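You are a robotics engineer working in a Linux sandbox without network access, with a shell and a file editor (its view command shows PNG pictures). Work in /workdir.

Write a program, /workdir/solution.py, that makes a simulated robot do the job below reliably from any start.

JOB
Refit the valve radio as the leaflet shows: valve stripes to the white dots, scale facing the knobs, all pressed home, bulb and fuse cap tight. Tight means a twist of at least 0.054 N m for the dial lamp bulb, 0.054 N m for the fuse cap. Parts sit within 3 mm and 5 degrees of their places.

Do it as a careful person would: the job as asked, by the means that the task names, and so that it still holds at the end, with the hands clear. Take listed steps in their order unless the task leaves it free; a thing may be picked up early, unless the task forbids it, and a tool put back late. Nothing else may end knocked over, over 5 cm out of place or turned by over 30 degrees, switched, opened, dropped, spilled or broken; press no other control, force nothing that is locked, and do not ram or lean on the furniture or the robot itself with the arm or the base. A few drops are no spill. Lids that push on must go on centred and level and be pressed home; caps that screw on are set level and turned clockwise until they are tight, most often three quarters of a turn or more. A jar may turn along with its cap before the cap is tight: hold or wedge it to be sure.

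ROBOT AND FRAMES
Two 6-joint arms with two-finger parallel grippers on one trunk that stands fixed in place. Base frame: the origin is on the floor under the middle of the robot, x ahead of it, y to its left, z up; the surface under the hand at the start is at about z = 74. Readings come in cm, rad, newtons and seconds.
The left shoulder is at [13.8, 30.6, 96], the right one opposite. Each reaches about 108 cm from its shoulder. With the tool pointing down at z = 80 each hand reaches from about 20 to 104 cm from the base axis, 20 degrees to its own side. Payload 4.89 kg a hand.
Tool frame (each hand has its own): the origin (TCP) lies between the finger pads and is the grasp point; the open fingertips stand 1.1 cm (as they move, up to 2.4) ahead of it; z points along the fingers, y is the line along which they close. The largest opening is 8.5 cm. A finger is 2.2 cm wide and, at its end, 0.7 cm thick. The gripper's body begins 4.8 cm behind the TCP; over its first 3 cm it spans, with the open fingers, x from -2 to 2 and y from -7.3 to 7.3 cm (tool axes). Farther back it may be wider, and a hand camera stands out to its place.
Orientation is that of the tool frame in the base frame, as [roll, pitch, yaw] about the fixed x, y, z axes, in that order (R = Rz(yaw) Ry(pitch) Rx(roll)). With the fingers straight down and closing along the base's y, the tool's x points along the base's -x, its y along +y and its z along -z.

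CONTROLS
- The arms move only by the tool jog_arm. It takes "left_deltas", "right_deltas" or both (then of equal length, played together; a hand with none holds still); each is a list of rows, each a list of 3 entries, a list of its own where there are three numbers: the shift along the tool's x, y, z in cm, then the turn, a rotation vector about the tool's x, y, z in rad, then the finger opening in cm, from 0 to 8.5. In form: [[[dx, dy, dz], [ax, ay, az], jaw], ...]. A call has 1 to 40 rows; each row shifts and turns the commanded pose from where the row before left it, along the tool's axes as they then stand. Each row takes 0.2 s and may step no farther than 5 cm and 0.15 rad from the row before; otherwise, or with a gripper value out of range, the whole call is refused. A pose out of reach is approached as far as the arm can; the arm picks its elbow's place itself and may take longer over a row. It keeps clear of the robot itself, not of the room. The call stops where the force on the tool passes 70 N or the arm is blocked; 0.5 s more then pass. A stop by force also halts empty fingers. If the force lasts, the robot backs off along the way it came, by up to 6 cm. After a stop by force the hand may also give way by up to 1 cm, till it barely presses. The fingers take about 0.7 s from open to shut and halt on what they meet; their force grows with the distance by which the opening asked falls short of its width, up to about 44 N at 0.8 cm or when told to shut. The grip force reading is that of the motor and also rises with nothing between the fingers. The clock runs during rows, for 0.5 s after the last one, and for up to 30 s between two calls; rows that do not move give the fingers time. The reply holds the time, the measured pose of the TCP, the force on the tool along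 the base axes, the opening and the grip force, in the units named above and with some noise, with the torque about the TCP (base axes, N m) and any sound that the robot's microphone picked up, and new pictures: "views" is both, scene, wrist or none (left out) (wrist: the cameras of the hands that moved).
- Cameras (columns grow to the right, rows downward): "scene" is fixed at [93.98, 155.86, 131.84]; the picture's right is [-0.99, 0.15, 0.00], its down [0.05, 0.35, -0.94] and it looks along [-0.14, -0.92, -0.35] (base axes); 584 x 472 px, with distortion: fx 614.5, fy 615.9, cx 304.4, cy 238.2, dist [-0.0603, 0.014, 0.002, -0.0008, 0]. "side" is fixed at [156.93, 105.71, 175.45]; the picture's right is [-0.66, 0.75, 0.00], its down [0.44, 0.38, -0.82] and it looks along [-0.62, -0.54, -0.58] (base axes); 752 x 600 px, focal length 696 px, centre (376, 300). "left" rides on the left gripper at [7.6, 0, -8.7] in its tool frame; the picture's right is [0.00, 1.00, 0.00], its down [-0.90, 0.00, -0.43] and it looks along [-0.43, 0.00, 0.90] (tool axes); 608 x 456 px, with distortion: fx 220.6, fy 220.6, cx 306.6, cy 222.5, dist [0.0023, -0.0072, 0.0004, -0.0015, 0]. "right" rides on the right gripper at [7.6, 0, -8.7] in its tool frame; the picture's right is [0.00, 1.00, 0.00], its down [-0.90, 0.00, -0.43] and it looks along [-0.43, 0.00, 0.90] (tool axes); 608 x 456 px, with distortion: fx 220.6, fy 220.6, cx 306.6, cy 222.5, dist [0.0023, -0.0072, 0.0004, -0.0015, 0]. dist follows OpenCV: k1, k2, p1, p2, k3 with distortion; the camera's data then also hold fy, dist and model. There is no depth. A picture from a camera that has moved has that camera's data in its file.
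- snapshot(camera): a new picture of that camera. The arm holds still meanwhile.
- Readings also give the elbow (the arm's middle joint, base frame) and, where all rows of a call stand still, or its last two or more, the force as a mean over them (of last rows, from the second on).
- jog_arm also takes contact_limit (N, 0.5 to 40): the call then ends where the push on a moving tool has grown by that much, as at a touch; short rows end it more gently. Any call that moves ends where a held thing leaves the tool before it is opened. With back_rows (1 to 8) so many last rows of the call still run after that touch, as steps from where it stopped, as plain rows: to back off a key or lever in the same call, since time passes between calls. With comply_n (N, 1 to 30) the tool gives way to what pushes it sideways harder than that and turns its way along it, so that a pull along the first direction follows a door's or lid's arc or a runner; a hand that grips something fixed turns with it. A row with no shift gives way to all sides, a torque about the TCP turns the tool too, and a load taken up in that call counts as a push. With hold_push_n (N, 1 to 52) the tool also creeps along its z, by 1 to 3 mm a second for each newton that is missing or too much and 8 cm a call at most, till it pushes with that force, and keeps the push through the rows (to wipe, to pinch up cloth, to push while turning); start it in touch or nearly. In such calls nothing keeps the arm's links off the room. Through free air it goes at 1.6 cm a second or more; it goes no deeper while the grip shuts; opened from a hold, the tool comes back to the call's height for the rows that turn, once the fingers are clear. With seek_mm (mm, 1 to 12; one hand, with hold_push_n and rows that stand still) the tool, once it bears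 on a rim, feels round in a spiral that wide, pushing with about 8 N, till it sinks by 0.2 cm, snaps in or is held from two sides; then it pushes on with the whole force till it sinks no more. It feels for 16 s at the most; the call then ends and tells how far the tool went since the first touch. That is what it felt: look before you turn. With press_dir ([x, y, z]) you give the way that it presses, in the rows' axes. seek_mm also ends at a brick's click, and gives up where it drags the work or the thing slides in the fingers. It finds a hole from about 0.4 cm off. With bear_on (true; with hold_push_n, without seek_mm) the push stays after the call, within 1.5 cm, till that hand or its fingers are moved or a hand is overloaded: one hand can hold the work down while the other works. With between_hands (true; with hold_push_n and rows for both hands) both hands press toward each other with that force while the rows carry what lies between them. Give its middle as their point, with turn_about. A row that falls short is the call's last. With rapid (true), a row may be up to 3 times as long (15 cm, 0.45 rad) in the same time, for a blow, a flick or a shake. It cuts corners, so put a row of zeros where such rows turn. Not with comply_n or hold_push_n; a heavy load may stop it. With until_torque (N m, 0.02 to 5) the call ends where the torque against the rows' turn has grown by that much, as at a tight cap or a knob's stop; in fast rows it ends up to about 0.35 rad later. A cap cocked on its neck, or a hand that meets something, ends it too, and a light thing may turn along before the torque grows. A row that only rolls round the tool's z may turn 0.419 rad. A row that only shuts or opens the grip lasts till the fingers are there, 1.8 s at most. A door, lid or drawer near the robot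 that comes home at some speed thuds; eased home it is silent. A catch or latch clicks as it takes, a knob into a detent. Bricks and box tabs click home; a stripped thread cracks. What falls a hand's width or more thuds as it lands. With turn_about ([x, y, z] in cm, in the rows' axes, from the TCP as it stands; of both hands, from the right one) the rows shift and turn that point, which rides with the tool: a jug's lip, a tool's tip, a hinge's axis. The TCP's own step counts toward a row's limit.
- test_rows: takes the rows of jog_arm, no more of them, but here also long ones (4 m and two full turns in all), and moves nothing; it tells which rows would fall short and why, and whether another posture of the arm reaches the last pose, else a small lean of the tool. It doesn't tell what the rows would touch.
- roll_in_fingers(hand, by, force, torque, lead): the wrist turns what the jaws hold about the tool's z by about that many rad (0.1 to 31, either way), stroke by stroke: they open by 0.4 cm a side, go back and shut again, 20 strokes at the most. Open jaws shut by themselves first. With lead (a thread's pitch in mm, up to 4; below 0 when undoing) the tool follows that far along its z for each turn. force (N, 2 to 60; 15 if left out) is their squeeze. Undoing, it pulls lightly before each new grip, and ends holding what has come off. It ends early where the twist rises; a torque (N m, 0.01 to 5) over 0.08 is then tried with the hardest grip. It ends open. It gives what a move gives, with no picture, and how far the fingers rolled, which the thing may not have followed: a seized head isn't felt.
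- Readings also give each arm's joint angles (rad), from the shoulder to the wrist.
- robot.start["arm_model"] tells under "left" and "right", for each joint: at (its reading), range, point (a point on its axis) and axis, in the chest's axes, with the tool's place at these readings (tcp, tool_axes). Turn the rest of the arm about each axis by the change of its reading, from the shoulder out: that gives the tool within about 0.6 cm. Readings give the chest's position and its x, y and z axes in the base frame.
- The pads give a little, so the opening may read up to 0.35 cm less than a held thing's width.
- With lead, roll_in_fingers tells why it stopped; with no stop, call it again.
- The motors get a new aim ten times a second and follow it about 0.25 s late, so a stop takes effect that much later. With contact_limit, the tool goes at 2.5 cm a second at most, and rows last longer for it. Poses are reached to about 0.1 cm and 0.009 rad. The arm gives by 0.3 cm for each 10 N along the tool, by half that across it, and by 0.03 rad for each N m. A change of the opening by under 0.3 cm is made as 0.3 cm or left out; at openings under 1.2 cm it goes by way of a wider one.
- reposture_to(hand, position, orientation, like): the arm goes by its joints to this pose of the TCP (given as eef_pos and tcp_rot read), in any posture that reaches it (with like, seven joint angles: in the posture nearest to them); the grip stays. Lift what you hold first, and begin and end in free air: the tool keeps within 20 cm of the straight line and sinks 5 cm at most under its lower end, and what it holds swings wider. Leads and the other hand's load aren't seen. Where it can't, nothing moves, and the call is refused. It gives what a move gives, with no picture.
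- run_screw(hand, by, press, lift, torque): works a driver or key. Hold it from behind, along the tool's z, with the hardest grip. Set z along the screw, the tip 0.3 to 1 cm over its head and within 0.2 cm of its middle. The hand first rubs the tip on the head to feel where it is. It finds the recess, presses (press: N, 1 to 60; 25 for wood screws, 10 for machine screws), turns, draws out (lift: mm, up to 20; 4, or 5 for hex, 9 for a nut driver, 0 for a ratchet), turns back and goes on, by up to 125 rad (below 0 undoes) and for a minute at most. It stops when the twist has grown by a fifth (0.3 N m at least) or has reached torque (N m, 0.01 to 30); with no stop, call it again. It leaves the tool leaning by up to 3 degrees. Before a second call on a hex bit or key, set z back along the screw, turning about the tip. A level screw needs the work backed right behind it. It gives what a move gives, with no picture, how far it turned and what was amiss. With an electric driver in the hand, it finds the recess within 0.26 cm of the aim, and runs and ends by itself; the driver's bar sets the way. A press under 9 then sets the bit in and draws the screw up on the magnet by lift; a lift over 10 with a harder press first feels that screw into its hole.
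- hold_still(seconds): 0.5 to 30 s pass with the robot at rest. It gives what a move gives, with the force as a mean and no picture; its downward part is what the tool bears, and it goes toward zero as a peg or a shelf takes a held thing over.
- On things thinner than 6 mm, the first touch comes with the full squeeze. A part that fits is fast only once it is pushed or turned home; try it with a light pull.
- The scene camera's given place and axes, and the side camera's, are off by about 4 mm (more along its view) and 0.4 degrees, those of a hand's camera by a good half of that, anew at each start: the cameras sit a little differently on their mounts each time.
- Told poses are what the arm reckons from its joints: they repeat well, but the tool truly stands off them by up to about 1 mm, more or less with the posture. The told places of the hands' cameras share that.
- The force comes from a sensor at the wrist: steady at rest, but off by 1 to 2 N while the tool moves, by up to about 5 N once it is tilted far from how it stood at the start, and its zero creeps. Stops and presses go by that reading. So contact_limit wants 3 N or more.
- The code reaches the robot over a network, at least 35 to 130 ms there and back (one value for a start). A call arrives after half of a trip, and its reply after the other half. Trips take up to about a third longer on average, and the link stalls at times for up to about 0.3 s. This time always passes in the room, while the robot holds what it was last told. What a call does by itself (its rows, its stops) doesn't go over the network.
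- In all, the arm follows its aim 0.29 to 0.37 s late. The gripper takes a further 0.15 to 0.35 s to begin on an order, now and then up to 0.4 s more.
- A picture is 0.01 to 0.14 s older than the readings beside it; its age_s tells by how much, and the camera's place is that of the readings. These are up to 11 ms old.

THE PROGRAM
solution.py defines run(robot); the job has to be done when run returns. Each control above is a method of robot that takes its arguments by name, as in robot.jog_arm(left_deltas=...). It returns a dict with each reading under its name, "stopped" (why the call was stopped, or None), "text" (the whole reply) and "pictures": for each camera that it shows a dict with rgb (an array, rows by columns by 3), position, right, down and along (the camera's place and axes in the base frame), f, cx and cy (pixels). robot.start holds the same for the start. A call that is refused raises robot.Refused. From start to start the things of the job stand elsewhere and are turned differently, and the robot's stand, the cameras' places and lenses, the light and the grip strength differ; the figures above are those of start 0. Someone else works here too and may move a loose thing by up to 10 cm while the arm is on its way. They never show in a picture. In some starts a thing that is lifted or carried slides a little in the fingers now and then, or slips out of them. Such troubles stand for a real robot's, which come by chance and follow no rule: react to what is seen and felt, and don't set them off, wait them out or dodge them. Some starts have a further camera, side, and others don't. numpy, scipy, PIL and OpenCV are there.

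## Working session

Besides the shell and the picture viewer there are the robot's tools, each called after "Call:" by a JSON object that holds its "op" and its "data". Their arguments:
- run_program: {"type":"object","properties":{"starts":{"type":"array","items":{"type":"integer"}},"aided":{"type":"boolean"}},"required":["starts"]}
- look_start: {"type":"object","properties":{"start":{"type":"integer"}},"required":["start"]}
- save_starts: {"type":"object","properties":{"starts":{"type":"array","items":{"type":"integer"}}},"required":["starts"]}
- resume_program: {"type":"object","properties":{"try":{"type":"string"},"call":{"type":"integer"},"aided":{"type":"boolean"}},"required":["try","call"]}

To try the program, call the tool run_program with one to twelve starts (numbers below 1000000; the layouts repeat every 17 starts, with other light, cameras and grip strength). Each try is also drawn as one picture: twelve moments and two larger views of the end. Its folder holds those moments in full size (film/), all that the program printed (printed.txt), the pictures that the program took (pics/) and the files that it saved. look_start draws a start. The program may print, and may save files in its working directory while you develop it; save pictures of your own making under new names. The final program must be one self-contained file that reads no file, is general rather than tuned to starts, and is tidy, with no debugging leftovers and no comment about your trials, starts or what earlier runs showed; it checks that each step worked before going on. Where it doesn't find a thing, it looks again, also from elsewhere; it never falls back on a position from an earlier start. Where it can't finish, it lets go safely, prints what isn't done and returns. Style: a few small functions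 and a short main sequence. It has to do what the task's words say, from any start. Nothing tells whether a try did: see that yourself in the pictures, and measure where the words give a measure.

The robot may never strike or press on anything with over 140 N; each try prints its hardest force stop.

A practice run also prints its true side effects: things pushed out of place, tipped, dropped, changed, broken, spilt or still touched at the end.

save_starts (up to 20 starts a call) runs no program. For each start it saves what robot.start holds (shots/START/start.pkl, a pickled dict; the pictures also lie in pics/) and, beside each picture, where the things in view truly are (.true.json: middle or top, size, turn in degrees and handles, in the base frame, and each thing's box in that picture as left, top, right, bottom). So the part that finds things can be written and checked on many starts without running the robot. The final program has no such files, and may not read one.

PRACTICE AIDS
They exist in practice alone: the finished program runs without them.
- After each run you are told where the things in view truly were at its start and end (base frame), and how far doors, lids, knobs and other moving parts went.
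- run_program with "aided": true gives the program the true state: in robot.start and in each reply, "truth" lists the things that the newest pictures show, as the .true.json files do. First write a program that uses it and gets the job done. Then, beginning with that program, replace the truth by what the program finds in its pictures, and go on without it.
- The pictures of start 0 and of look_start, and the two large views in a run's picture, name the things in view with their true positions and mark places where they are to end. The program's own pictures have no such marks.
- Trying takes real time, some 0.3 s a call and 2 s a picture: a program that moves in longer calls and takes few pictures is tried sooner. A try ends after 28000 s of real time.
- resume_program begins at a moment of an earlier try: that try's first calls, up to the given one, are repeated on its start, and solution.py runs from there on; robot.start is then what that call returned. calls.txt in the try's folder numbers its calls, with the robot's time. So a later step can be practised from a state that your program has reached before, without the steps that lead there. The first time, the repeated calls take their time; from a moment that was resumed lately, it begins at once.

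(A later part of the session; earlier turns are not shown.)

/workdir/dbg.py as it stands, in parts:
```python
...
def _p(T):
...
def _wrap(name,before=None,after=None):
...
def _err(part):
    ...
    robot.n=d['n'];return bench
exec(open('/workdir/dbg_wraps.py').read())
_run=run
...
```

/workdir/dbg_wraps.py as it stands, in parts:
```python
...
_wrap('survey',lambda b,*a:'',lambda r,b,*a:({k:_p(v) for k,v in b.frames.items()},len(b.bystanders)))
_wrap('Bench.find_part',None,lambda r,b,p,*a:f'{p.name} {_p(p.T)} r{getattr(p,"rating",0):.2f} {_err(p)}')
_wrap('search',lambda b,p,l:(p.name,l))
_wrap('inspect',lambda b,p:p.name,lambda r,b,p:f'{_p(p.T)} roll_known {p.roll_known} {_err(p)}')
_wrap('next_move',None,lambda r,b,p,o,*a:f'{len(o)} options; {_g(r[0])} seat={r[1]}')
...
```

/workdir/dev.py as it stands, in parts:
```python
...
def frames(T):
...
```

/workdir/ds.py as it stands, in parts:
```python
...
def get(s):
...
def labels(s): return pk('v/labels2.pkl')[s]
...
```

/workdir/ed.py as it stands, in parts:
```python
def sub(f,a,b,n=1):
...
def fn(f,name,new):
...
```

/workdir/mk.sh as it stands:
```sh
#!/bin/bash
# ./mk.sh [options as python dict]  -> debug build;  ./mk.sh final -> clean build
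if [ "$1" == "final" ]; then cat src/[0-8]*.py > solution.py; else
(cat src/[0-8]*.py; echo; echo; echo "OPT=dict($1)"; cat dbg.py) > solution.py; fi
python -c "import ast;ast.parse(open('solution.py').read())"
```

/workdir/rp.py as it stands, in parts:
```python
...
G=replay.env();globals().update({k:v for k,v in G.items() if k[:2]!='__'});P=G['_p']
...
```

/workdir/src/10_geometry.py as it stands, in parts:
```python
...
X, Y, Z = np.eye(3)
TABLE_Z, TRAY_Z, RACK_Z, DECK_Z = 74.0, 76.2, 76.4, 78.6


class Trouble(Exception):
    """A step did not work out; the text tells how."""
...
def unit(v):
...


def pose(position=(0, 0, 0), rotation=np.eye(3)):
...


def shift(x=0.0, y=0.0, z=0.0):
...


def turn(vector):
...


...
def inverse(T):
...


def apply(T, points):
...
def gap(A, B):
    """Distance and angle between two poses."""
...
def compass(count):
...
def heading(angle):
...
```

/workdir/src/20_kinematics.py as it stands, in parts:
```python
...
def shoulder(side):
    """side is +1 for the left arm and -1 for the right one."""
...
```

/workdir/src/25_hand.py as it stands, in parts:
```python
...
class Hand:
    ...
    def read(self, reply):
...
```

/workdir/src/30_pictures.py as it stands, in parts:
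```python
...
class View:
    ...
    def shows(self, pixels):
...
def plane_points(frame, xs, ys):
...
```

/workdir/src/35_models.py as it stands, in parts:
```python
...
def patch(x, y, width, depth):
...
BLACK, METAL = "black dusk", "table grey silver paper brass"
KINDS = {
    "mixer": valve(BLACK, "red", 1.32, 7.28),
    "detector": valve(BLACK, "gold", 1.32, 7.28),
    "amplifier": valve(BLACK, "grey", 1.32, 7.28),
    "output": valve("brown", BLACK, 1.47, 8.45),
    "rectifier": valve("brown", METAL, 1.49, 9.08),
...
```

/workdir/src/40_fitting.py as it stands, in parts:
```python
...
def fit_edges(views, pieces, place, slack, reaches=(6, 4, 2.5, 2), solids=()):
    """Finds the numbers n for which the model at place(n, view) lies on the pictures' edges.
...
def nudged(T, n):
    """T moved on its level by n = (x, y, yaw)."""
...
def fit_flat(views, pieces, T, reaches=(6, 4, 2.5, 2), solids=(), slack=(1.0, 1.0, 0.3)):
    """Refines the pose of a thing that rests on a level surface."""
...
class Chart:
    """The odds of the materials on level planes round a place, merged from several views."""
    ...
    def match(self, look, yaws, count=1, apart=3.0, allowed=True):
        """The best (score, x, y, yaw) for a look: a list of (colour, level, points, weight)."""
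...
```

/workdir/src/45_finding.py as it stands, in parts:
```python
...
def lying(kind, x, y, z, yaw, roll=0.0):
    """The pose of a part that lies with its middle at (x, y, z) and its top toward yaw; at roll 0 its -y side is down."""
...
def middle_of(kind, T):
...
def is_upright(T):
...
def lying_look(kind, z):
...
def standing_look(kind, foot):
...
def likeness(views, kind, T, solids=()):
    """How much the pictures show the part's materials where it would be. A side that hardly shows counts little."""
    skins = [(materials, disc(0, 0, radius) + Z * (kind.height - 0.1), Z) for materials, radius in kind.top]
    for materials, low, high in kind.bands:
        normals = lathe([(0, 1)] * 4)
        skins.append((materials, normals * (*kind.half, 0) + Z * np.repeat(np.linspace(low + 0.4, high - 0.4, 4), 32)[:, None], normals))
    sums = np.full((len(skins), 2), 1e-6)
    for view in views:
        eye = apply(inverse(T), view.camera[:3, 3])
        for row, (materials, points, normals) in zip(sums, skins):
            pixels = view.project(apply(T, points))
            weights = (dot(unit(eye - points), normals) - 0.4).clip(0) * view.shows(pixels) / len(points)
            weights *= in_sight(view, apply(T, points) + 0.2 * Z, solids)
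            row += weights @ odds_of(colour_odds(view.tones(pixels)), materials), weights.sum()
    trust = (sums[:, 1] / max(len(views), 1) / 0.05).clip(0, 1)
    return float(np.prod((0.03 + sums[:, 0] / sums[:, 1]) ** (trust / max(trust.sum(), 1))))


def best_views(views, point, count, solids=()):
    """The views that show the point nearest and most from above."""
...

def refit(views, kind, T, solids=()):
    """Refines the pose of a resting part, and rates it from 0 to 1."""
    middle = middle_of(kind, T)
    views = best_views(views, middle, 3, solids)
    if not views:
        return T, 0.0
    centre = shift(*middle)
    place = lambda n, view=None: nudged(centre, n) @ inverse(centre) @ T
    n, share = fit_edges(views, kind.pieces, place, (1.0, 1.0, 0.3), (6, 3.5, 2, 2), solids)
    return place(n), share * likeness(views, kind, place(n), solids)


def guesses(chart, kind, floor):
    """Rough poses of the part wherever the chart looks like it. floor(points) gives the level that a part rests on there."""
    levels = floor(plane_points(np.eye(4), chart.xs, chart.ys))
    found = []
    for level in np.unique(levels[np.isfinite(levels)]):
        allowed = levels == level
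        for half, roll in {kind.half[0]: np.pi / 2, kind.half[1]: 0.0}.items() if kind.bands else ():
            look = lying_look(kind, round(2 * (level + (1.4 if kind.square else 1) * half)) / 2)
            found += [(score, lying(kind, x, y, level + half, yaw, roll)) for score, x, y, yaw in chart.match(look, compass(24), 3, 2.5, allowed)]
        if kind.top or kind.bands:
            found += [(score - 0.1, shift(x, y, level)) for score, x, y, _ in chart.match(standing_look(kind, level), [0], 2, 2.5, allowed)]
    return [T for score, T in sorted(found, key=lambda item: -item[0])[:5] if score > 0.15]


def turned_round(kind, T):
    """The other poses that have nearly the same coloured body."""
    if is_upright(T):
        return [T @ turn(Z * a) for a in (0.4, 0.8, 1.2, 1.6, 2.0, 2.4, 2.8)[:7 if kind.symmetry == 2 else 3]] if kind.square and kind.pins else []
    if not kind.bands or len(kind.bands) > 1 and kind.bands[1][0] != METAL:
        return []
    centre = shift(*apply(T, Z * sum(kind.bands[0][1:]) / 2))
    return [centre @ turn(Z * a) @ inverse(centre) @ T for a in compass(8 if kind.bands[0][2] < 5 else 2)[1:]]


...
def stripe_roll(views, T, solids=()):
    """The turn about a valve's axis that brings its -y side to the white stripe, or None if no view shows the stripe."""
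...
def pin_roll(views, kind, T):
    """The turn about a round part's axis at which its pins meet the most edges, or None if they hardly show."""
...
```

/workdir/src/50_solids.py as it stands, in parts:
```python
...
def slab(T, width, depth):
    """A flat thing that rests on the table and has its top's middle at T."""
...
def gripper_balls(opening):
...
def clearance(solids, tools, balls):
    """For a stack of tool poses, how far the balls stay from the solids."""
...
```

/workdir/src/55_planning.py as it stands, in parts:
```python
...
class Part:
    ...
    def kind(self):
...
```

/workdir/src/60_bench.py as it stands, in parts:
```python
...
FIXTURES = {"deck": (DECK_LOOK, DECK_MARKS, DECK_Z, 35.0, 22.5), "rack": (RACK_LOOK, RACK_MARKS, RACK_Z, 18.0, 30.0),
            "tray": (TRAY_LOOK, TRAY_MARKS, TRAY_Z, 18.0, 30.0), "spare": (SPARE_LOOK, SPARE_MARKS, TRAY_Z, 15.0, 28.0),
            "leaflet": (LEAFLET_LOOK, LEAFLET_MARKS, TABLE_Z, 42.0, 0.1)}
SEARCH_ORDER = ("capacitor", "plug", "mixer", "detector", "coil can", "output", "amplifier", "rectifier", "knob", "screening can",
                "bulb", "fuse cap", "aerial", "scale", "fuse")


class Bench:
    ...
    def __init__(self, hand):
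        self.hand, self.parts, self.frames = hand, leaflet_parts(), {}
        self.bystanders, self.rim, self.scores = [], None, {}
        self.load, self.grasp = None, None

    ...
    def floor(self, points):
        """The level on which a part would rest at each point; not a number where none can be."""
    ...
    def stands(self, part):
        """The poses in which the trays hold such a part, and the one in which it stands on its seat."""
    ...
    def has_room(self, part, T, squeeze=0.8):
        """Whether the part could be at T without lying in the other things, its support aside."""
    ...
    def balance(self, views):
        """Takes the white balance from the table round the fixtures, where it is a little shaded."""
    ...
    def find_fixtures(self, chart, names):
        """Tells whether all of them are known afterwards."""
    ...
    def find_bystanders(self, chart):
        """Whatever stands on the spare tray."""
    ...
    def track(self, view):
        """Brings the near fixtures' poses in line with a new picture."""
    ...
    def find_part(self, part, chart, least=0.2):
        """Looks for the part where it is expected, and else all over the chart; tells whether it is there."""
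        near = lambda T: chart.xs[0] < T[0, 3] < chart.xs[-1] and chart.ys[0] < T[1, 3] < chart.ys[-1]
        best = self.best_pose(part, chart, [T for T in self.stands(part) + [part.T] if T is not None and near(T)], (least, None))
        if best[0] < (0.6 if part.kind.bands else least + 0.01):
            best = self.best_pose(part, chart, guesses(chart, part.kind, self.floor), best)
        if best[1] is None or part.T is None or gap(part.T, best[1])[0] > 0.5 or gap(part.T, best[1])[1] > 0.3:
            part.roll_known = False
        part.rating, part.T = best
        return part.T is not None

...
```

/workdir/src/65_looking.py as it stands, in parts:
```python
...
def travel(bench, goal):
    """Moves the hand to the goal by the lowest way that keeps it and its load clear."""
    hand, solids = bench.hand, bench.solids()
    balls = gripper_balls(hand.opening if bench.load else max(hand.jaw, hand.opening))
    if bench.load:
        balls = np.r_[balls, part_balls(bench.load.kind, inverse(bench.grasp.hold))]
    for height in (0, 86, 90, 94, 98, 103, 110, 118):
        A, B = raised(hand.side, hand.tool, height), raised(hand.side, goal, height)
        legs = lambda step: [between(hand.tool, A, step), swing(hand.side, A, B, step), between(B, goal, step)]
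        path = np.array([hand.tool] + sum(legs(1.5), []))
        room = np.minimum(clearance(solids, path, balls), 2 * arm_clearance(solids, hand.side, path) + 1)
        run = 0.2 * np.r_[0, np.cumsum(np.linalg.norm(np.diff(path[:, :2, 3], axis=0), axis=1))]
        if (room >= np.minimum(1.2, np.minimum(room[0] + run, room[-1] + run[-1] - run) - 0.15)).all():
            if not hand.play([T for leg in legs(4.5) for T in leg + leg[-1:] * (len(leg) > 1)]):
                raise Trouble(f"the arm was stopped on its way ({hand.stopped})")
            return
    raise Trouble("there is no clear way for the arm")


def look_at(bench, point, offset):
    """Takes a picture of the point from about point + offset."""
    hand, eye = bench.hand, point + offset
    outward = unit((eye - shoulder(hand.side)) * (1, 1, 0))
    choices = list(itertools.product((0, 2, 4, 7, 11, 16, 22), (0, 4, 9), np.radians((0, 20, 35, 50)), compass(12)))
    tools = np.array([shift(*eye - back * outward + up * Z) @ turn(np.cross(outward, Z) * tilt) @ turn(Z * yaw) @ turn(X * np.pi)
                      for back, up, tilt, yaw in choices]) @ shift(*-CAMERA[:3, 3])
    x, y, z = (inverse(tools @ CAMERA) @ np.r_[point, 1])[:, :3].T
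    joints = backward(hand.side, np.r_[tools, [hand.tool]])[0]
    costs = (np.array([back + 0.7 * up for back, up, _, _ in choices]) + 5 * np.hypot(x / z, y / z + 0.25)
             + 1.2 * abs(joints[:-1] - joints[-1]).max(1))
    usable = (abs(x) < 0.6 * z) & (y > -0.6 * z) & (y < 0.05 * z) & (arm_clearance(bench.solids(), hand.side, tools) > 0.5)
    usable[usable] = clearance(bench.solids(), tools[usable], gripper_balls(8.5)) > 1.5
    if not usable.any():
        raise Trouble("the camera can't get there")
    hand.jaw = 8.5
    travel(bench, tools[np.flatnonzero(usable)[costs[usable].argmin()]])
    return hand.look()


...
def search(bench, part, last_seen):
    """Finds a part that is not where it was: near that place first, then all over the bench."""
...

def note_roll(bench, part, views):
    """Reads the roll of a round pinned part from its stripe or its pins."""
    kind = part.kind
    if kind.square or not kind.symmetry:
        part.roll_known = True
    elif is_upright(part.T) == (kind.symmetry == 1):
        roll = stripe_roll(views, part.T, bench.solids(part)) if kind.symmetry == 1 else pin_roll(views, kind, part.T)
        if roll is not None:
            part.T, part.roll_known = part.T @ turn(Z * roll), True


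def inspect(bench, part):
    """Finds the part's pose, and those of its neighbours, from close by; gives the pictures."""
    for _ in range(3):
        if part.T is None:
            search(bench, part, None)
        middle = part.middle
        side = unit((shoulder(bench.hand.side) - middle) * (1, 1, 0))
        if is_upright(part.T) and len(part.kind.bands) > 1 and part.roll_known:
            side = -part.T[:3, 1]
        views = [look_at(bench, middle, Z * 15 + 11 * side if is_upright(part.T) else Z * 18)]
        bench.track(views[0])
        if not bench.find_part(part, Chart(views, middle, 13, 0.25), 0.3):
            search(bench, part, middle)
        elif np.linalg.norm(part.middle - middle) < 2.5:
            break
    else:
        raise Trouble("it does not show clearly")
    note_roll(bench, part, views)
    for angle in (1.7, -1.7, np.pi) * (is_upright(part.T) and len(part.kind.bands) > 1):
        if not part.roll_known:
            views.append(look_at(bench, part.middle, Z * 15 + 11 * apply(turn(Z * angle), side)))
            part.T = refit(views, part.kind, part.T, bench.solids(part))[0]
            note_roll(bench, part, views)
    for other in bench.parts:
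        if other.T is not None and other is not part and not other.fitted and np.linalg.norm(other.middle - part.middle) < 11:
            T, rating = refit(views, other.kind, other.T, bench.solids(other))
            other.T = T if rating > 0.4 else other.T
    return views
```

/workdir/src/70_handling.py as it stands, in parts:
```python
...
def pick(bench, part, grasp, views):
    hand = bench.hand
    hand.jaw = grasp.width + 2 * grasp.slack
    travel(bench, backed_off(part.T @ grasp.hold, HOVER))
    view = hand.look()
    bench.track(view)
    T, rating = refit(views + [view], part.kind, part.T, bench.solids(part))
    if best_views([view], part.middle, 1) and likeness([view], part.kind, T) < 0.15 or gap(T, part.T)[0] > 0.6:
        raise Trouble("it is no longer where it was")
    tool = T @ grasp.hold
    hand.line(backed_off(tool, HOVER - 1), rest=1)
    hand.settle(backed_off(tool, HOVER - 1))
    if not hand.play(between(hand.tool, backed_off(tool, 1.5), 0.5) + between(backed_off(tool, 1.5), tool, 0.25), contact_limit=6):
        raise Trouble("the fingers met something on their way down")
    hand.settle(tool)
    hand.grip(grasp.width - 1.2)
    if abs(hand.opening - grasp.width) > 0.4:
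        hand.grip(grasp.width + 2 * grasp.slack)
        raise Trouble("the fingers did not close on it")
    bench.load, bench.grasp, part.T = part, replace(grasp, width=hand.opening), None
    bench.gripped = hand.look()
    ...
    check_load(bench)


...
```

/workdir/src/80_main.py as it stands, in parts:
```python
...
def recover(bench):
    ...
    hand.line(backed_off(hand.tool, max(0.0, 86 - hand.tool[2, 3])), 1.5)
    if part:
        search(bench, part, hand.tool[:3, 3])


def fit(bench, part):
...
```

```bash
cd /workdir && python - <<'E'
from ed import *
fn('45','refit','''
def refit(views, kind, T, solids=()):
    """Refines the pose of a resting part, and rates it from 0 to 1."""
    middle = middle_of(kind, T)
    views = best_views(views, middle, 3, solids)
    if not views:
        return T, 0.0
    centre, spins = shift(*middle), len(kind.pins) > 1 and not kind.square and not is_upright(T)
    place = lambda n, view=None: nudged(centre, n) @ inverse(centre) @ T @ turn(Z * n[3] * spins)
    n, share = fit_edges(views, kind.pieces, place, (1.0, 1.0, 0.3, 0.5), (6, 3.5, 2, 2), solids)
    return place(n), share * likeness(views, kind, place(n), solids)
''')
fn('45','guesses','''
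def guesses(chart, kind, floor):
    """Rough poses of the part wherever the chart looks like it. floor(points) gives the level that a part rests on there."""
    levels = floor(plane_points(np.eye(4), chart.xs, chart.ys))
    flat_ones, upright_ones = [], []
    for level in np.unique(levels[np.isfinite(levels)]):
        allowed = levels == level
        for half, roll in {kind.half[0]: np.pi / 2, kind.half[1]: 0.0}.items() if kind.bands else ():
            look, roll = lying_look(kind, round(2 * (level + (1.4 if kind.square else 1) * half)) / 2), roll if kind.square else 0.6
            flat_ones += [(score, lying(kind, x, y, level + half, yaw, roll)) for score, x, y, yaw in chart.match(look, compass(24), 3, 2.5, allowed)]
        if min(kind.half) > 0.9:
            upright_ones += [(score, shift(x, y, level)) for score, x, y, _ in chart.match(standing_look(kind, level), [0], 3, 2.5, allowed)]
    best = lambda found, count: [T for score, T in sorted(found, key=lambda item: -item[0])[:count] if score > 0.15]
    return best(flat_ones, 4) + best(upright_ones, 2 if kind.bands else 4)
''')
fn('45','rated','''
def best_fit(views, kind, T, solids=()):
    """The best refined (pose, rating) among T and its turned forms."""
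    if likeness(best_views(views, middle_of(kind, T), 3, solids), kind, T, solids) < 0.2:
        return T, 0.0
    return max((refit(views, kind, other, solids) for other in [T] + turned_round(kind, T)), key=lambda fit: fit[1])
''')
sub('45','''    if not kind.bands or len(kind.bands) > 1 and kind.bands[1][0] != METAL:
        return []
    centre = shift(*apply(T, Z * sum(kind.bands[0][1:]) / 2))
    return [centre @ turn(Z * a) @ inverse(centre) @ T for a in compass(8 if kind.bands[0][2] < 5 else 2)[1:]]''','''    if not kind.bands or len(kind.bands) > 1 and kind.bands[1][0] != METAL:
        return []
    centre = shift(*apply(T, Z * sum(kind.bands[0][1:]) / 2))
    return [centre @ turn(Z * a) @ inverse(centre) @ T for a in compass(8 if kind.bands[0][2] < 5 else 2)[1:]]''')
fn('60','.find_part','''
    def find_parts(self, parts, chart, least):
        """Looks for the parts where they are expected, and for the rest all over the chart. The surest finds count first."""
        near = lambda T: T is not None and chart.xs[0] < T[0, 3] < chart.xs[-1] and chart.ys[0] < T[1, 3] < chart.ys[-1]
        before = {part: part.T for part in parts}
        for part in parts:
            part.T = None
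        for guessing, limit in ((False, 0.45), (True, least)):
            found = []
            for part in {part.name: part for part in parts if part.T is None}.values():
                poses = [T for T in self.stands(part) + [before[twin] for twin in parts if twin.name == part.name] if near(T)]
                found += self.ratings(part, chart.views, poses + (guesses(chart, part.kind, self.floor) if guessing else []))
            for rating, name, T in sorted(found, key=lambda item: -item[0]):
                part = next((part for part in parts if part.name == name and part.T is None), None)
                if part and rating > limit and self.has_room(part, T):
                    part.T, part.rating = T, rating
        for part, T in before.items():
            part.roll_known &= T is not None and part.T is not None and gap(T, part.T) < (0.5,) and gap(T, part.T)[1] < 0.3
''')
fn('60','.best_pose','''
    def ratings(self, part, views, poses):
        """(rating, name, refined pose) for each pose. Unusual poses count less, and so do places where a close look failed."""
        found, solids = [], self.solids(part)
        for T, rating in (best_fit(views, part.kind, T, solids) for T in poses if self.has_room(part, T, 1.2)):
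            middle = middle_of(part.kind, T)
            if not any(gap(T, stand)[0] < 0.7 for stand in self.stands(part)):
                rating *= 0.95 if not is_upright(T) and self.floor(middle) == TABLE_Z else 0.75
            strikes = sum(name == part.name and np.linalg.norm(middle - place) < 2 for name, place in self.mirages)
            found.append((rating * 0.8 ** strikes, part.name, T))
        return found
''')
sub('60','self.bystanders, self.rim, self.scores = [], None, {}','self.bystanders, self.mirages, self.rim, self.scores = [], [], None, {}')
sub('60','''SEARCH_ORDER = ("capacitor", "plug", "mixer", "detector", "coil can", "output", "amplifier", "rectifier", "knob", "screening can",
                "bulb", "fuse cap", "aerial", "scale", "fuse")
''','')
sub('60',"gap(T, part.T) < (0.5,) and gap(T, part.T)[1] < 0.3","gap(T, part.T)[0] < 0.5 and gap(T, part.T)[1] < 0.3")
s=open('dbg_wraps.py').read().split('\n')
s=[l if 'Bench.find_part' not in l else "_wrap('Bench.find_parts',None,lambda r,b,ps,*a:('\\n'+' '*22).join(f'{p.name} {_p(p.T)} r{p.rating:.2f} {_err(p)}' for p in ps))" for l in s]
open('dbg_wraps.py','w').write('\n'.join(s))
E
cat > a6.py <<'E'
from ds import *
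G['_log']=lambda *a:None
for s in map(int,sys.argv[1:]):
    b,sv,cv,truth=get(s);L=labels(s);t0=time.process_time()
    for p in b.parts: p.T=None
    b.find_parts(b.parts,Chart(sv,b.frames['deck'][:3,3],60,1/3),.25);bad=[]
    for p in b.parts:
        if p.T is None: bad.append(p.name+' none');continue
        n,U=min(L,key=lambda e:np.linalg.norm(p.middle-middle_of(KINDS[e[0]],e[1])));d=np.linalg.norm(p.middle-middle_of(KINDS[n],U))
        if n!=p.name or d>.4 or p.T[:3,2]@U[:3,2]<.97: bad.append('%s r%.2f %s on %s %.1f %.1f'%(p.name,p.rating,'U' if is_upright(p.T) else 'L',n,d,p.T[:3,2]@U[:3,2]))
    print(s,bad,'low',[(p.name,round(float(p.rating),2)) for p in b.parts if p.T is not None and p.rating<.4],'cpu%.0f'%(time.process_time()-t0),flush=True)
E
export OMP_NUM_THREADS=1; time (python a6.py $(seq 17 25) & python a6.py $(seq 26 33); wait)
```

```text
26 ['coil can r0.41 L on coil can 1.4 -1.0'] low [] cpu16
17 [] low [] cpu21
27 ['coil can r0.58 L on coil can 1.3 -1.0', 'rectifier r0.35 L on rectifier 0.6 1.0'] low [('rectifier', 0.35)] cpu19
18 ['coil can r0.57 L on coil can 1.3 -1.0'] low [('detector', 0.27)] cpu21
28 [] low [] cpu21
19 ['bulb r0.50 L on bulb 0.9 -1.0'] low [] cpu18
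29 ['rectifier r0.27 L on rectifier 1.0 0.9'] low [('rectifier', 0.27)] cpu15
20 ['bulb none'] low [('coil can', 0.35)] cpu21
30 [] low [] cpu18
21 [] low [] cpu19
31 ['rectifier r0.42 L on rectifier 0.5 1.0'] low [] cpu22
22 ['coil can none', 'capacitor r0.75 L on capacitor 1.3 -1.0', 'rectifier r0.45 L on rectifier 0.4 1.0'] low [] cpu20
32 ['bulb none'] low [] cpu18
23 ['rectifier r0.38 L on rectifier 0.7 1.0'] low [('rectifier', 0.38)] cpu21
33 ['coil can r0.50 L on coil can 1.4 -1.0'] low [] cpu22
24 ['coil can r0.31 L on coil can 1.5 -1.0', 'capacitor r0.77 L on capacitor 1.3 -1.0', 'bulb none'] low [('coil can', 0.31)] cpu21
25 ['bulb r0.39 L on bulb 0.4 0.8', 'rectifier none'] low [('bulb', 0.39)] cpu21
real	3m7.516s
user	5m39.667s
sys	0m1.085s
```

```bash
cd /workdir && python - <<'E'
from ed import *
sub('45','compass(8 if kind.bands[0][2] < 5 else 2)[1:]','compass(2 if kind.bands[0][2] > 5 else 16 if kind.height > 5 else 8)[1:]')
sub('60','''found += self.ratings(part, chart.views, poses + (guesses(chart, part.kind, self.floor) if guessing else []))''',
'''found += self.ratings(part, chart.views, poses + (guesses(chart, part.kind, self.floor) if guessing else []))''')
sub('60','''            for rating, name, T in sorted(found, key=lambda item: -item[0]):
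''','''            for rating, name, T in sorted(found, key=lambda item: -item[0] * 0.7 ** self.doubts(*item[1:])):
''')
fn('60','.ratings','''
    def ratings(self, part, views, poses):
        """(rating, name, refined pose) for each pose. Poses that parts seldom take count less."""
        found, solids = [], self.solids(part)
        for T, rating in (best_fit(views, part.kind, T, solids) for T in poses if self.has_room(part, T, 1.2)):
            if not any(gap(T, stand)[0] < 0.7 for stand in self.stands(part)):
                rating *= 0.95 if not is_upright(T) and self.floor(middle_of(part.kind, T)) == TABLE_Z else 0.8
            found.append((rating, part.name, T))
        return found

    def doubts(self, name, T):
        """How often a close look did not bear out such a part there."""
        return sum(name == other and gap(T, place)[0] < 3 for other, place in self.mirages)
''')
sub('60','self.bystanders, self.mirages, self.rim, self.scores = [], [], None, {}','self.bystanders, self.mirages, self.surveys, self.rim, self.scores = [], [], 0, None, {}')
fn('65','survey','''
def survey(bench):
    """Looks all round the fixtures, each time from other places, and finds the loose parts."""
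    spots = ([("tray", *spot) for spot in ((13, -8), (13, 14), (-12, 18), (-4, -4), (-22, -16))]
             + [("rack", x, y * way) for x, way in ((26, 1), (9, -1), (-9, 1)) for y in (-15, 0, 15)])
    offset = (30, 24, 35)[bench.surveys % 3] * Z + min(bench.surveys, 1) * 5 * heading(2.4 * bench.surveys)
    views = [look_at(bench, apply(bench.frames[name], (x, y + 2, 0)), offset) for name, x, y in spots]
    bench.balance(views)
    chart = Chart(views, bench.frames["deck"][:3, 3], 60, 1 / 3)
    if not bench.surveys:
        bench.find_fixtures(chart, ("rack", "tray", "spare"))
        bench.find_bystanders(chart)
    bench.surveys += 1
    loose = {part: part.T for part in bench.parts if not part.fitted and part is not bench.load}
    bench.find_parts(list(loose), chart, 0.25)
    for part, T in loose.items():
        if part.T is None and T is not None and bench.has_room(part, T):
            part.T = T
    feet = [apply(T, patch(0, 0, *FIXTURES[name][3:])) for name, T in bench.frames.items()]
    bench.rim = cv2.convexHull(np.float32(np.vstack(feet + [part.middle for part in bench.parts if part.T is not None])[:, :2]))
''')
fn('65','search','')
fn('65','note_roll','''
def find_stripe(bench, part, views):
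    """Looks at a standing valve from the sides till its stripe shows."""
    side = -part.T[:3, 1] if part.roll_known else unit((shoulder(bench.hand.side) - part.middle) * (1, 1, 0))
    for angle in (0, 1.9, -1.9, np.pi):
        views.append(look_at(bench, part.middle, Z * 15 + 12 * apply(turn(Z * angle), side)))
        part.T = refit(views, part.kind, part.T, bench.solids(part))[0]
        roll = stripe_roll(views[2:], part.T, bench.solids(part))
        part.T, part.roll_known = part.T @ turn(Z * (roll or 0)), roll is not None
        if part.roll_known:
            return
''')
fn('65','inspect','''
def inspect(bench, part):
    """Finds the part's pose, and those of its neighbours, from close by; gives the pictures."""
    for _ in range(4):
        if part.T is None:
            survey(bench)
            continue
        expected, middle = part.T, part.middle
        across = np.cross(Z, unit((middle - shoulder(bench.hand.side)) * (1, 1, 0)))
        views = [look_at(bench, middle, 20 * Z + side * across) for side in (-5.5, 5.5)]
        bench.track(views[1])
        bench.find_parts([part], Chart(views, middle, 16, 0.25), max(0.3, 0.42 - 0.04 * bench.doubts(part.name, expected)))
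        if part.T is not None and np.linalg.norm(part.middle - middle) < 2.5:
            break
        bench.mirages.append((part.name, expected))
    else:
        raise Trouble("it does not show clearly")
    for other in bench.parts:
        if other.T is not None and other is not part and not other.fitted and np.linalg.norm(other.middle - part.middle) < 11:
            T, rating = best_fit(views, other.kind, other.T, bench.solids(other))
            other.T = T if rating > 0.45 and not is_upright(T) else other.T
    if part.kind.square or not part.kind.symmetry:
        part.roll_known = True
    elif is_upright(part.T) and part.kind.symmetry == 1:
        find_stripe(bench, part, views)
    elif not is_upright(part.T):
        roll = pin_roll(views, part.kind, part.T) if part.kind.symmetry == 2 else None
        part.T, part.roll_known = part.T @ turn(Z * (roll or 0)), roll is not None
    return views
''')
sub('65','(0, 2, 4, 7, 11, 16, 22), (0, 4, 9), np','(0, 2, 4, 7, 11, 16, 22), (0, 2, 5, 9), np')
sub('65','''    usable[usable] = clearance(bench.solids(), tools[usable], gripper_balls(8.5)) > 1.5''','''    usable[usable] = clearance(bench.solids() + [slab(shift(z=TALL - 1.5), 400, 400)], tools[usable], gripper_balls(8.5)) > 1.5''')
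sub('65','''    for height in (0, 86, 90, 94, 98, 103, 110, 118):''','''    near = bench.load or gap(hand.tool, goal)[0] < 3
    for height in (0, 86, 90, 94, 98, 103, 110, 118) if near else (TALL + 2, 91, 94, 98, 103, 110, 118):''')
sub('10','TABLE_Z, TRAY_Z, RACK_Z, DECK_Z = 74.0, 76.2, 76.4, 78.6\n','TABLE_Z, TRAY_Z, RACK_Z, DECK_Z = 74.0, 76.2, 76.4, 78.6\nTALL = 85.8  # no loose part in the rack reaches higher\n')
sub('70','''    T, rating = refit(views + [view], part.kind, part.T, bench.solids(part))
    if best_views([view], part.middle, 1) and likeness([view], part.kind, T) < 0.15 or gap(T, part.T)[0] > 0.6:
        raise Trouble("it is no longer where it was")
''','''    T = refit(views + [view], part.kind, part.T, bench.solids(part))[0]
    if gap(T, part.T)[0] > 0.6 or is_missing(view, part.kind, T, bench.solids(part)):
        raise Trouble("it is no longer where it was")
''')
sub('45','def guesses(','''def is_missing(view, kind, T, solids=()):
    """Whether the picture shows neither the part's colours nor its edges at T, though it should."""
    if not best_views([view], middle_of(kind, T), 1, solids) or 0.3 < likeness([view], kind, T, solids) < 1:
        return False
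    return fit_flat([view], kind.pieces, T, (3, 2), solids, (0.05, 0.05, 0.01))[1] < 0.4


def guesses(''')
sub('45','(0.03 + sums[:, 0] / sums[:, 1])','(0.03 + 0.96 * sums[:, 0] / sums[:, 1])')
sub('80','''    if part:
        search(bench, part, hand.tool[:3, 3])
''','''    if part:
        part.T = lying(part.kind, *hand.tool[:2, 3], TABLE_Z + min(part.kind.half), 0)
''')
sub('dbg_wraps.py',"_wrap('search',lambda b,p,l:(p.name,l))\n","")
E
./mk.sh "upto=19"
```

```text
(no output)
```

Call:
{"op": "run_program", "data": {"starts": [12,9], "aided": true}}

```text
start 12: the program ran to its end; ended at 1746 s after 1315 calls; force stops 0; side effects: none; picture: runs/027_start12/film.png
truly, at the start (base frame, cm): radio chassis middle [73.4, 28.5, 78.8], turned -135.0 degrees; mains fuse middle [41.6, 16.6, 76.4], turned -132.0 degrees; tuning scale middle [41.2, 8.7, 81.2], turned 138.0 degrees; rectifier valve middle [102.2, 40.1, 75.5], turned -172.0 degrees; output valve middle [107.4, 53.1, 75.5], turned -45.0 degrees; detector valve middle [82.9, 52.8, 78.7], turned 164.0 degrees; amplifier valve middle [97.2, 34.7, 75.4], turned 26.0 degrees; mixer valve middle [72.3, 57.0, 75.4], turned -141.0 degrees; square coil can middle [73.3, 49.0, 75.5], turned 46.0 degrees; square coil can middle [76.7, 66.0, 75.5], turned -137.0 degrees; smoothing capacitor middle [87.7, 57.3, 78.6], turned -45.0 degrees; voltage plug middle [92.3, 61.6, 76.8], turned -72.0 degrees; telescopic aerial middle [102.7, 51.1, 80.1], turned -45.0 degrees; round screening can middle [57.4, 9.6, 79.5], turned -132.0 degrees; round screening can middle [53.2, 4.9, 79.5], turned -132.0 degrees; control knob middle [52.7, 13.4, 77.1], turned -132.0 degrees
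truly, at the end (base frame, cm): radio chassis middle [73.4, 28.5, 78.8], turned -135.0 degrees; mains fuse middle [41.6, 16.6, 76.4], turned -132.0 degrees; tuning scale middle [78.3, 19.3, 83.6], turned -135.0 degrees; rectifier valve middle [102.2, 40.1, 75.5], turned -172.0 degrees; output valve middle [107.4, 53.1, 75.5], turned -45.0 degrees; detector valve middle [82.9, 52.8, 78.7], turned 164.0 degrees; amplifier valve middle [97.2, 34.7, 75.4], turned 26.0 degrees; mixer valve middle [72.3, 57.0, 75.4], turned -141.0 degrees; square coil can middle [70.7, 18.5, 80.8], turned 135.0 degrees; square coil can middle [75.2, 23.1, 80.8], turned 135.0 degrees; smoothing capacitor middle [88.5, 47.6, 78.6], turned -171.0 degrees; voltage plug middle [92.3, 61.6, 76.8], turned -72.0 degrees; telescopic aerial middle [90.7, 32.4, 82.4], turned -101.0 degrees; round screening can middle [57.4, 9.6, 79.5], turned -132.0 degrees; round screening can middle [53.2, 4.9, 79.5], turned -132.0 degrees; control knob middle [52.7, 13.4, 77.1], turned -132.0 degrees
capacitor: it did not go in; trying again
capacitor: it did not go in; trying again
                                                    ~~~^^^^^^^^^^^^
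  File "solution.py", line 1731, in g
    try: r=f(*a,**k)
           ~^^^^^^^^
  File "solution.py", line 1667, in fit
    raise Trouble(f"the {part.name} could not be fitted")
<run_path>.Trouble: the capacitor could not be fitted

calls 1315 time 1745.8 cpu 73

start 9: the program ran to its end; ended at 2694 s after 2171 calls; force stops 0; side effects: none; picture: runs/027_start9/film.png
truly, at the start (base frame, cm): radio chassis middle [69.9, -32.9, 78.8], turned 94.0 degrees; mains fuse middle [40.8, -24.5, 76.4], turned -176.0 degrees; tuning scale middle [35.0, -30.0, 81.2], turned 94.0 degrees; rectifier valve middle [102.5, -41.5, 79.6], turned -90.0 degrees; output valve middle [110.6, -48.4, 75.5], turned -25.0 degrees; detector valve middle [85.5, -41.4, 75.4], turned -122.0 degrees; amplifier valve middle [102.8, -34.3, 78.7], turned 57.0 degrees; mixer valve middle [102.0, -53.7, 75.4], turned 101.0 degrees; square coil can middle [91.5, -12.3, 75.5], turned -35.0 degrees; square coil can middle [87.7, -49.6, 75.5], turned -106.0 degrees; smoothing capacitor middle [91.1, -42.8, 75.5], turned -117.0 degrees; voltage plug middle [89.5, -23.9, 75.0], turned 22.0 degrees; telescopic aerial middle [108.8, -41.5, 80.1], turned -90.0 degrees; round screening can middle [47.2, -40.6, 79.5], turned -176.0 degrees; round screening can middle [41.0, -41.1, 79.5], turned -176.0 degrees; control knob middle [46.5, -34.6, 77.1], turned -176.0 degrees
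truly, at the end (base frame, cm): radio chassis middle [70.0, -32.9, 78.8], turned 94.0 degrees; mains fuse middle [40.8, -24.5, 76.4], turned -176.0 degrees; tuning scale middle [59.8, -30.7, 83.6], turned 94.0 degrees; rectifier valve middle [102.5, -41.5, 79.6], turned -90.0 degrees; output valve middle [110.6, -48.4, 75.5], turned -25.0 degrees; detector valve middle [85.5, -41.4, 75.4], turned -122.0 degrees; amplifier valve middle [102.8, -34.3, 78.7], turned 57.0 degrees; mixer valve middle [102.0, -53.7, 75.4], turned 101.0 degrees; square coil can middle [64.6, -30.8, 80.8], turned 4.0 degrees; square coil can middle [64.1, -24.3, 80.8], turned 4.0 degrees; smoothing capacitor middle [96.3, -41.5, 78.6], turned -169.0 degrees; voltage plug middle [89.5, -23.9, 75.0], turned 22.0 degrees; telescopic aerial middle [61.7, -48.6, 82.4], turned -89.0 degrees; round screening can middle [47.2, -40.6, 79.5], turned -176.0 degrees; round screening can middle [41.0, -41.1, 79.5], turned -176.0 degrees; control knob middle [46.5, -34.6, 77.1], turned -176.0 degrees
capacitor: it did not go in; trying again
capacitor: it did not go in; trying again
capacitor: it did not go in; trying again
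capacitor: it did not go in; trying again
capacitor: it did not go in; trying again
capacitor: it did not go in; trying again
capacitor: it did not go in; trying again
                                                    ~~~^^^^^^^^^^^^
  File "solution.py", line 1731, in g
    try: r=f(*a,**k)
           ~^^^^^^^^
  File "solution.py", line 1667, in fit
    raise Trouble(f"the {part.name} could not be fitted")
<run_path>.Trouble: the capacitor could not be fitted

calls 2171 time 2693.7 cpu 58
```

```bash
cd /workdir; sed -n '/fit #2/,$p' runs/027_start12/log.txt | cut -c1-210 | head -75; echo; sed -n '/fit #2/,$p' runs/027_start9/log.txt | cut -c1-210 | grep -v "inspect" | head -50
```

```text
 153  248s c 32 fit #2 coil can
 153  248s c 32   inspect coil can
 157  256s c 32     Bench.find_parts -> coil can (74.26 63.69 75.48 ax42 el0) r0.71 err[ 0.05 -0.03 -0.02] tyaw-137.0 ttilt90
 157  256s c 32   inspect -> (74.26 63.69 75.48 ax42 el0) roll_known True err[ 0.05 -0.03 -0.02] tyaw-137.0 ttilt90
 157  256s c 33   next_move -> 19 options; tilt90 z3.6 x3.4 w2.96 sl0.7 c4.0 goal(53.32 38.23 75.48 ax12 el0) seat=False
 157  256s c 33   pick tilt90 z3.6 x3.4 w2.96 sl0.7 c4.0 goal(53.32 38.23 75.48 ax12 el0)
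 170  277s c 33   pick -> open 3.0
 171  281s c 33   measure_load 
 172  281s c 33   measure_load -> hold change [-0.   -0.01 -0.02] [ 0.29 -0.    0.  ] deck [0. 0. 0.] err[ 0.   -0.   -0.03] tyaw-94.0 ttilt90
 172  281s c 33   set_in ('(53.32 38.23 75.48 ax12 el0)', (1, 0.6, 2.2, 2.2))
 185  295s c 33     ease_down -> height 0.03 lever [-4.84  2.26] F[ 0.  -0.2  2.4] at [56.91 39.   78.9 ]
 187  298s c 33   inspect coil can
 191  305s c 33     Bench.find_parts -> coil can (53.40 38.28 75.49 ax12 el0) r0.45 err[ 0. -0. -0.] tyaw-168.0 ttilt90
 191  305s c 33   inspect -> (53.40 38.28 75.49 ax12 el0) roll_known True err[ 0. -0. -0.] tyaw-168.0 ttilt90
 191  305s c 34   next_move -> 64 options; tilt40 z4.3 x1.2 w2.96 sl0.7 c0.3 goal(75.30 23.06 77.35 up yaw45 tilt0.0) seat=True
 191  305s c 34   pick tilt40 z4.3 x1.2 w2.96 sl0.7 c0.3 goal(75.30 23.06 77.35 up yaw45 tilt0.0)
 204  325s c 34   pick -> open 3.0
 205  330s c 34   measure_load 
 206  330s c 34   measure_load -> hold change [-0.    0.02 -0.08] [-0.27 -0.   -0.  ] deck [ 0.   -0.03  0.  ] err[-0.07  0.08 -0.04] tyaw135.0 ttilt0
 206  330s c 34   set_in ('(75.28 23.08 77.35 up yaw45 tilt0.0)', (1.25, 1.65, 10, 12))
 222  348s c 34     ease_down -> height 0.46 lever [ 0.65 -1.45] F[-0.9 -2.1  8.9] at [74.31 23.91 82.15]
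 224  352s c 34   press_home 
 233  365s c 34         heard: snap
 234  366s c 34     ease_down -> height 0.05 lever [-0.87  0.38] F[-0.5  0.4  8.5] at [75.31 23.19 86.57]
 235  367s c 34 fit #3 coil can
 235  367s c 34   inspect coil can
 239  376s c 35     Bench.find_parts -> coil can None r0.70 
 239  376s c 35     survey 
 267  414s c 43       Bench.find_parts -> coil can (75.64 51.48 75.48 ax-134 el0) r0.59 err[ 0.01  0.04 -0.02] tyaw46.0 ttilt90
                      capacitor (87.73 57.31 75.10 up yaw-132 tilt0.0) r0.91 err[0.03 0.01 0.03] tyaw-45.0 ttilt0
                      bulb (63.37 46.38 74.62 ax-6 el0) r0.82 
                      detector (82.98 52.79 75.10 up yaw-139 tilt0.0) r0.50 err[ 0.08 -0.01  0.04] tyaw164.0 ttilt0
                      output (110.43 50.13 75.47 ax135 el0) r0.80 err[ 0.05  0.03 -0.03] tyaw-45.0 ttilt90
                      rectifier (97.73 39.47 75.49 ax8 el0) r0.65 err[ 0.03  0.02 -0.01] tyaw-172.0 ttilt90
                      mixer (70.58 60.18 75.49 ax-61 el-2) r0.78 err[ 0.03 -0.01 -0.02] tyaw-141.0 ttilt92
                      amplifier (98.24 31.33 75.49 ax106 el-2) r0.56 err[ 0.01  0.11 -0.02] tyaw26.0 ttilt92
                      screening can (53.26 4.94 76.20 up yaw-114 tilt0.0) r0.74 err[0.06 0.04 0.05] tyaw-132.0 ttilt0
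                      screening can (57.39 9.60 76.20 up yaw-129 tilt0.0) r0.67 err[-0.01  0.    0.05] tyaw-132.0 ttilt0
                      fuse (41.65 16.73 74.80 up yaw-132 tilt0.0) r0.79 err[0.05 0.13 0.  ] tyaw-132.0 ttilt0
                      plug (92.23 61.66 75.10 up yaw18 tilt0.0) r0.69 err[-0.07  0.06  0.  ] tyaw-71.0 ttilt0
                      fuse cap (38.78 22.55 76.20 up yaw-123 tilt0.0) r0.83 
                      knob (47.21 15.01 76.20 up yaw-117 tilt0.0) r0.89 err[-5.49  1.61 -0.  ] tyaw-132.0 ttilt0
                      knob (49.11 9.31 76.20 up yaw-137 tilt0.0) r0.83 err[ 0.01  0.01 -0.  ] tyaw-132.0 ttilt0
                      knob (52.76 13.43 76.20 up yaw-121 tilt0.0) r0.80 err[ 0.06  0.03 -0.  ] tyaw-132.0 ttilt0
 267  414s c 43     survey -> ({'deck': '(73.39 28.52 78.60 up yaw-135 tilt0.0)', 'rack': '(90.17 54.82 76.40 up yaw-135 tilt0.0)', 'tray': '(44.70 12.56 76.20 up yaw-132 tilt0.0)', 'leaflet': '(83.11 10.48 74.
 271  431s c 44     Bench.find_parts -> coil can (75.64 51.42 75.48 ax-133 el0) r0.42 err[ 0.02 -0.03 -0.02] tyaw46.0 ttilt90
 271  431s c 44   inspect -> (75.64 51.42 75.48 ax-133 el0) roll_known True err[ 0.02 -0.03 -0.02] tyaw46.0 ttilt90
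 271  431s c 44   next_move -> 82 options; tilt60 z4.3 x2.6 w2.96 sl0.2 c3.4 goal(70.72 18.43 77.35 up yaw45 tilt0.0) seat=True
 271  431s c 44   pick tilt60 z4.3 x2.6 w2.96 sl0.2 c3.4 goal(70.72 18.43 77.35 up yaw45 tilt0.0)
 279  447s c 45   pick -> open 3.0
 280  453s c 45   measure_load 
 281  453s c 45   measure_load -> hold change [ 0.   -0.   -0.02] [ 0.11  0.   -0.  ] deck [-0.08  0.1   0.  ] err[-0.05 -0.02  0.08] tyaw135.0 ttilt1
 281  453s c 45   set_in ('(70.85 18.41 77.35 up yaw45 tilt0.0)', (1.25, 1.65, 10, 12))
 289  462s c 45     ease_down -> height 1.37 lever [ 1.03 -2.39] F[-0.1 -3.4  8. ] at [69.02 20.27 83.01]
 301  475s c 45     ease_down -> height 1.35 lever [ 0.28 -1.61] F[-2.5 -3.1  8.4] at [69.22 20.24 83.  ]
 312  487s c 45     ease_down -> height 1.36 lever [ 0.95 -1.72] F[ 0.3 -3.2  7.3] at [69.1  20.37 83.01]
 328  504s c 45     ease_down -> height 0.52 lever [ 1.21 -0.91] F[ 0.3 -3.6  6.8] at [68.8  20.28 82.18]
 330  508s c 45   press_home 
 339  523s c 45         heard: snap
 340  524s c 45     ease_down -> height 0.06 lever [-1.06  1.06] F[0.3 0.  7.7] at [70.75 18.39 86.58]
 341  525s c 45 fit #4 capacitor
 341  525s c 45   inspect capacitor
 345  532s c 45     Bench.find_parts -> capacitor (87.75 57.29 75.10 up yaw-131 tilt0.0) r0.92 err[ 0.05 -0.01  0.03] tyaw-45.0 ttilt0
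 345  532s c 45   inspect -> (87.75 57.29 75.10 up yaw-131 tilt0.0) roll_known False err[ 0.05 -0.01  0.03] tyaw-45.0 ttilt0
 345  532s c 47   next_move -> 1373 options; tilt40 z4.8 x0.3 w3.06 sl0.7 c1.2 goal(88.59 47.58 75.10 up yaw165 tilt0.0) seat=False
 345  532s c 47   pick tilt40 z4.8 x0.3 w3.06 sl0.7 c1.2 goal(88.59 47.58 75.10 up yaw165 tilt0.0)
 358  555s c 47   pick -> open 3.04
 359  559s c 47   measure_load 
 360  559s c 47   measure_load -> hold change [0.02 0.   0.01] [ 0.01 -0.19 -5.16] deck [ 0.04 -0.01  0.  ] err[ 0.09 -0.08 -0.03] tyaw-108.0 ttilt0
 360  559s c 47   set_in ('(88.58 47.57 75.10 up yaw160 tilt0.0)', (1.3, 1.7000000000000002, 3, 3))
 380  581s c 47     ease_down -> height 0.05 lever [-0.56  0.  ] F[ 0.3 -1.5  3.9] at [88.37 47.64 79.95]
 382  584s c 47   inspect capacitor
 386  592s c 47     Bench.find_parts -> capacitor (88.65 47.64 75.10 up yaw-137 tilt0.0) r0.91 err[0.05 0.04 0.03] tyaw-108.0 ttilt0
 386  592s c 47   inspect -> (88.65 47.64 75.10 up yaw-137 tilt0.0) roll_known False err[0.05 0.04 0.03] tyaw-108.0 ttilt0
 386  592s c 49   next_move -> 1336 options; tilt40 z4.8 x0.3 w3.06 sl0.7 c1.1 goal(88.58 47.55 75.10 up yaw-135 tilt0.0) seat=False

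 163  260s c 31 fit #2 coil can
 167  268s c 31     Bench.find_parts -> coil can (93.92 -9.90 75.48 ax-136 el0) r0.71 err[-0.01  0.06 -0.02] tyaw-35.0 ttilt90
 167  268s c 32   next_move -> 64 options; tilt60 z4.5 x1.7 w2.96 sl0.7 c0.9 goal(64.63 -30.78 77.35 up yaw-86 tilt0.0) seat=True
 167  268s c 32   pick tilt60 z4.5 x1.7 w2.96 sl0.7 c0.9 goal(64.63 -30.78 77.35 up yaw-86 tilt0.0)
 180  289s c 32   pick -> open 3.0
 181  295s c 32   measure_load 
 182  295s c 32   measure_load -> hold change [ 0.    0.01 -0.02] [-0.07  0.    0.  ] deck [0.07 0.03 0.  ] err[-0.05  0.03  0.  ] tyaw5.0 ttilt0
 182  295s c 32   set_in ('(64.60 -30.71 77.35 up yaw-86 tilt0.0)', (1.25, 1.65, 10, 12))
 197  311s c 32     ease_down -> height 0.52 lever [-1.61 -0.73] F[-6.1  1.7  9.5] at [ 66.25 -30.65  82.42]
 199  315s c 32   press_home 
 209  329s c 32         heard: snap
 211  331s c 32     ease_down -> height 0.11 lever [-0.35  0.07] F[-1.7 -1.3  9.8] at [ 64.59 -30.69  86.63]
 212  332s c 32 fit #3 coil can
 216  340s c 32     Bench.find_parts -> coil can (86.80 -52.78 75.48 ax75 el0) r0.76 err[-0.01  0.08 -0.02] tyaw-106.0 ttilt90
 216  340s c 33   next_move -> 83 options; tilt50 z4.6 x1.3 w2.96 sl0.7 c0.6 goal(64.12 -24.23 77.35 up yaw-86 tilt0.0) seat=True
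 216  340s c 33   pick tilt50 z4.6 x1.3 w2.96 sl0.7 c0.6 goal(64.12 -24.23 77.35 up yaw-86 tilt0.0)
 228  360s c 33   pick -> open 3.0
 229  366s c 33   measure_load 
 230  366s c 33   measure_load -> hold change [ 0.    0.05 -0.02] [ 0.41  0.   -0.  ] deck [ 0.04 -0.05  0.  ] err[-0.05 -0.03  0.09] tyaw4.0 ttilt0
 230  366s c 33   set_in ('(64.13 -24.21 77.35 up yaw-85 tilt0.0)', (1.25, 1.65, 10, 12))
 246  384s c 33     ease_down -> height 0.63 lever [-1.93 -0.22] F[-5.4  1.5  8.8] at [ 65.42 -24.2   82.64]
 248  388s c 33   press_home 
 258  402s c 33         heard: snap
 259  403s c 33     ease_down -> height 0.11 lever [-1.11  0.9 ] F[-2.6 -0.8  8.4] at [ 64.03 -24.28  86.63]
 260  405s c 33 fit #4 capacitor
 264  414s c 33     Bench.find_parts -> capacitor (92.65 -39.63 75.53 ax-117 el0) r0.88 err[-0.04  0.03  0.03] tyaw-117.0 ttilt90
 264  414s c 34   next_move -> 0 options; None seat=True
 264  414s c 34   drag_plan -> (array([-0.68, -1.34,  0.  ]), array([-0.68, -1.34,  0.  ]))
 264  414s c 34   drag 
 273  438s c 34     Bench.find_parts -> capacitor (92.23 -40.24 75.53 ax-117 el0) r0.83 err[0.03 0.02 0.03] tyaw153.0 ttilt90
 273  438s c 36   next_move -> 23 options; tilt75 z7.2 x1.2 w3.06 sl0.7 c6.5 goal(51.93 -48.49 75.52 ax-87 el0) seat=False
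 273  438s c 36   pick tilt75 z7.2 x1.2 w3.06 sl0.7 c6.5 goal(51.93 -48.49 75.52 ax-87 el0)
 286  459s c 36   pick -> open 3.04
 287  463s c 36   measure_load 
 288  463s c 36   measure_load -> hold change [ 0.   -0.05 -0.06] [ -0.12   0.47 160.47] deck [0. 0. 0.] err[ 0.06  0.04 -0.07] tyaw-179.0 ttilt89
 288  463s c 36   set_in ('(51.93 -48.49 75.52 ax-87 el0)', (1, 0.6, 2.2, 2.2))
 301  478s c 36     ease_down -> height -0.02 lever [-3.14  1.14] F[-0.4 -0.7  3.3] at [ 52.34 -55.75  76.74]
 307  490s c 36     Bench.find_parts -> capacitor (52.00 -48.45 75.51 ax-87 el-0) r0.86 err[-0.01  0.03 -0.09] tyaw-177.0 ttilt90
 307  490s c 37   next_move -> 340 options; tilt60 z6.9 x1.4 w3.06 sl0.7 c1.9 goal(65.16 -38.00 77.35 up yaw94 tilt0.0) seat=True
 307  490s c 37   pick tilt60 z6.9 x1.4 w3.06 sl0.7 c1.9 goal(65.16 -38.00 77.35 up yaw94 tilt0.0)
 320  514s c 37   pick -> open 3.04
 321  520s c 37   measure_load 
 322  520s c 37   measure_load -> hold change [0.   0.01 0.  ] [ 0.05 -0.   -0.  ] deck [0.03 0.02 0.  ] err[0.04 0.04 0.01] tyaw7.0 ttilt0
 322  520s c 37   set_in ('(65.12 -37.97 77.35 up yaw94 tilt0.0)', (1.25, 1.65, 10, 12))
 333  532s c 37     ease_down -> height 1.06 lever [-0.88 -0.09] F[-4.4 -0.2  7.9] at [ 66.57 -38.06  85.34]
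 344  544s c 37     ease_down -> height 1.26 lever [-0.61 -0.61] F[-5.7  2.   6.3] at [ 66.79 -37.99  85.53]
 355  556s c 37     ease_down -> height 1.23 lever [-2.43 -0.81] F[-5.9  1.4  8. ] at [ 66.66 -37.82  85.5 ]
 366  568s c 37     ease_down -> height 1.25 lever [-1.79  0.24] F[-5.7  1.7  8.5] at [ 66.47 -37.86  85.52]
 377  580s c 37     ease_down -> height 1.09 lever [ 0.68 -0.97] F[-4.1 -0.2  6.6] at [ 66.5  -38.08  85.37]
 389  593s c 37     ease_down -> height 1.07 lever [-0.94  0.17] F[-5.   1.5  8.3] at [ 66.53 -38.18  85.35]
```

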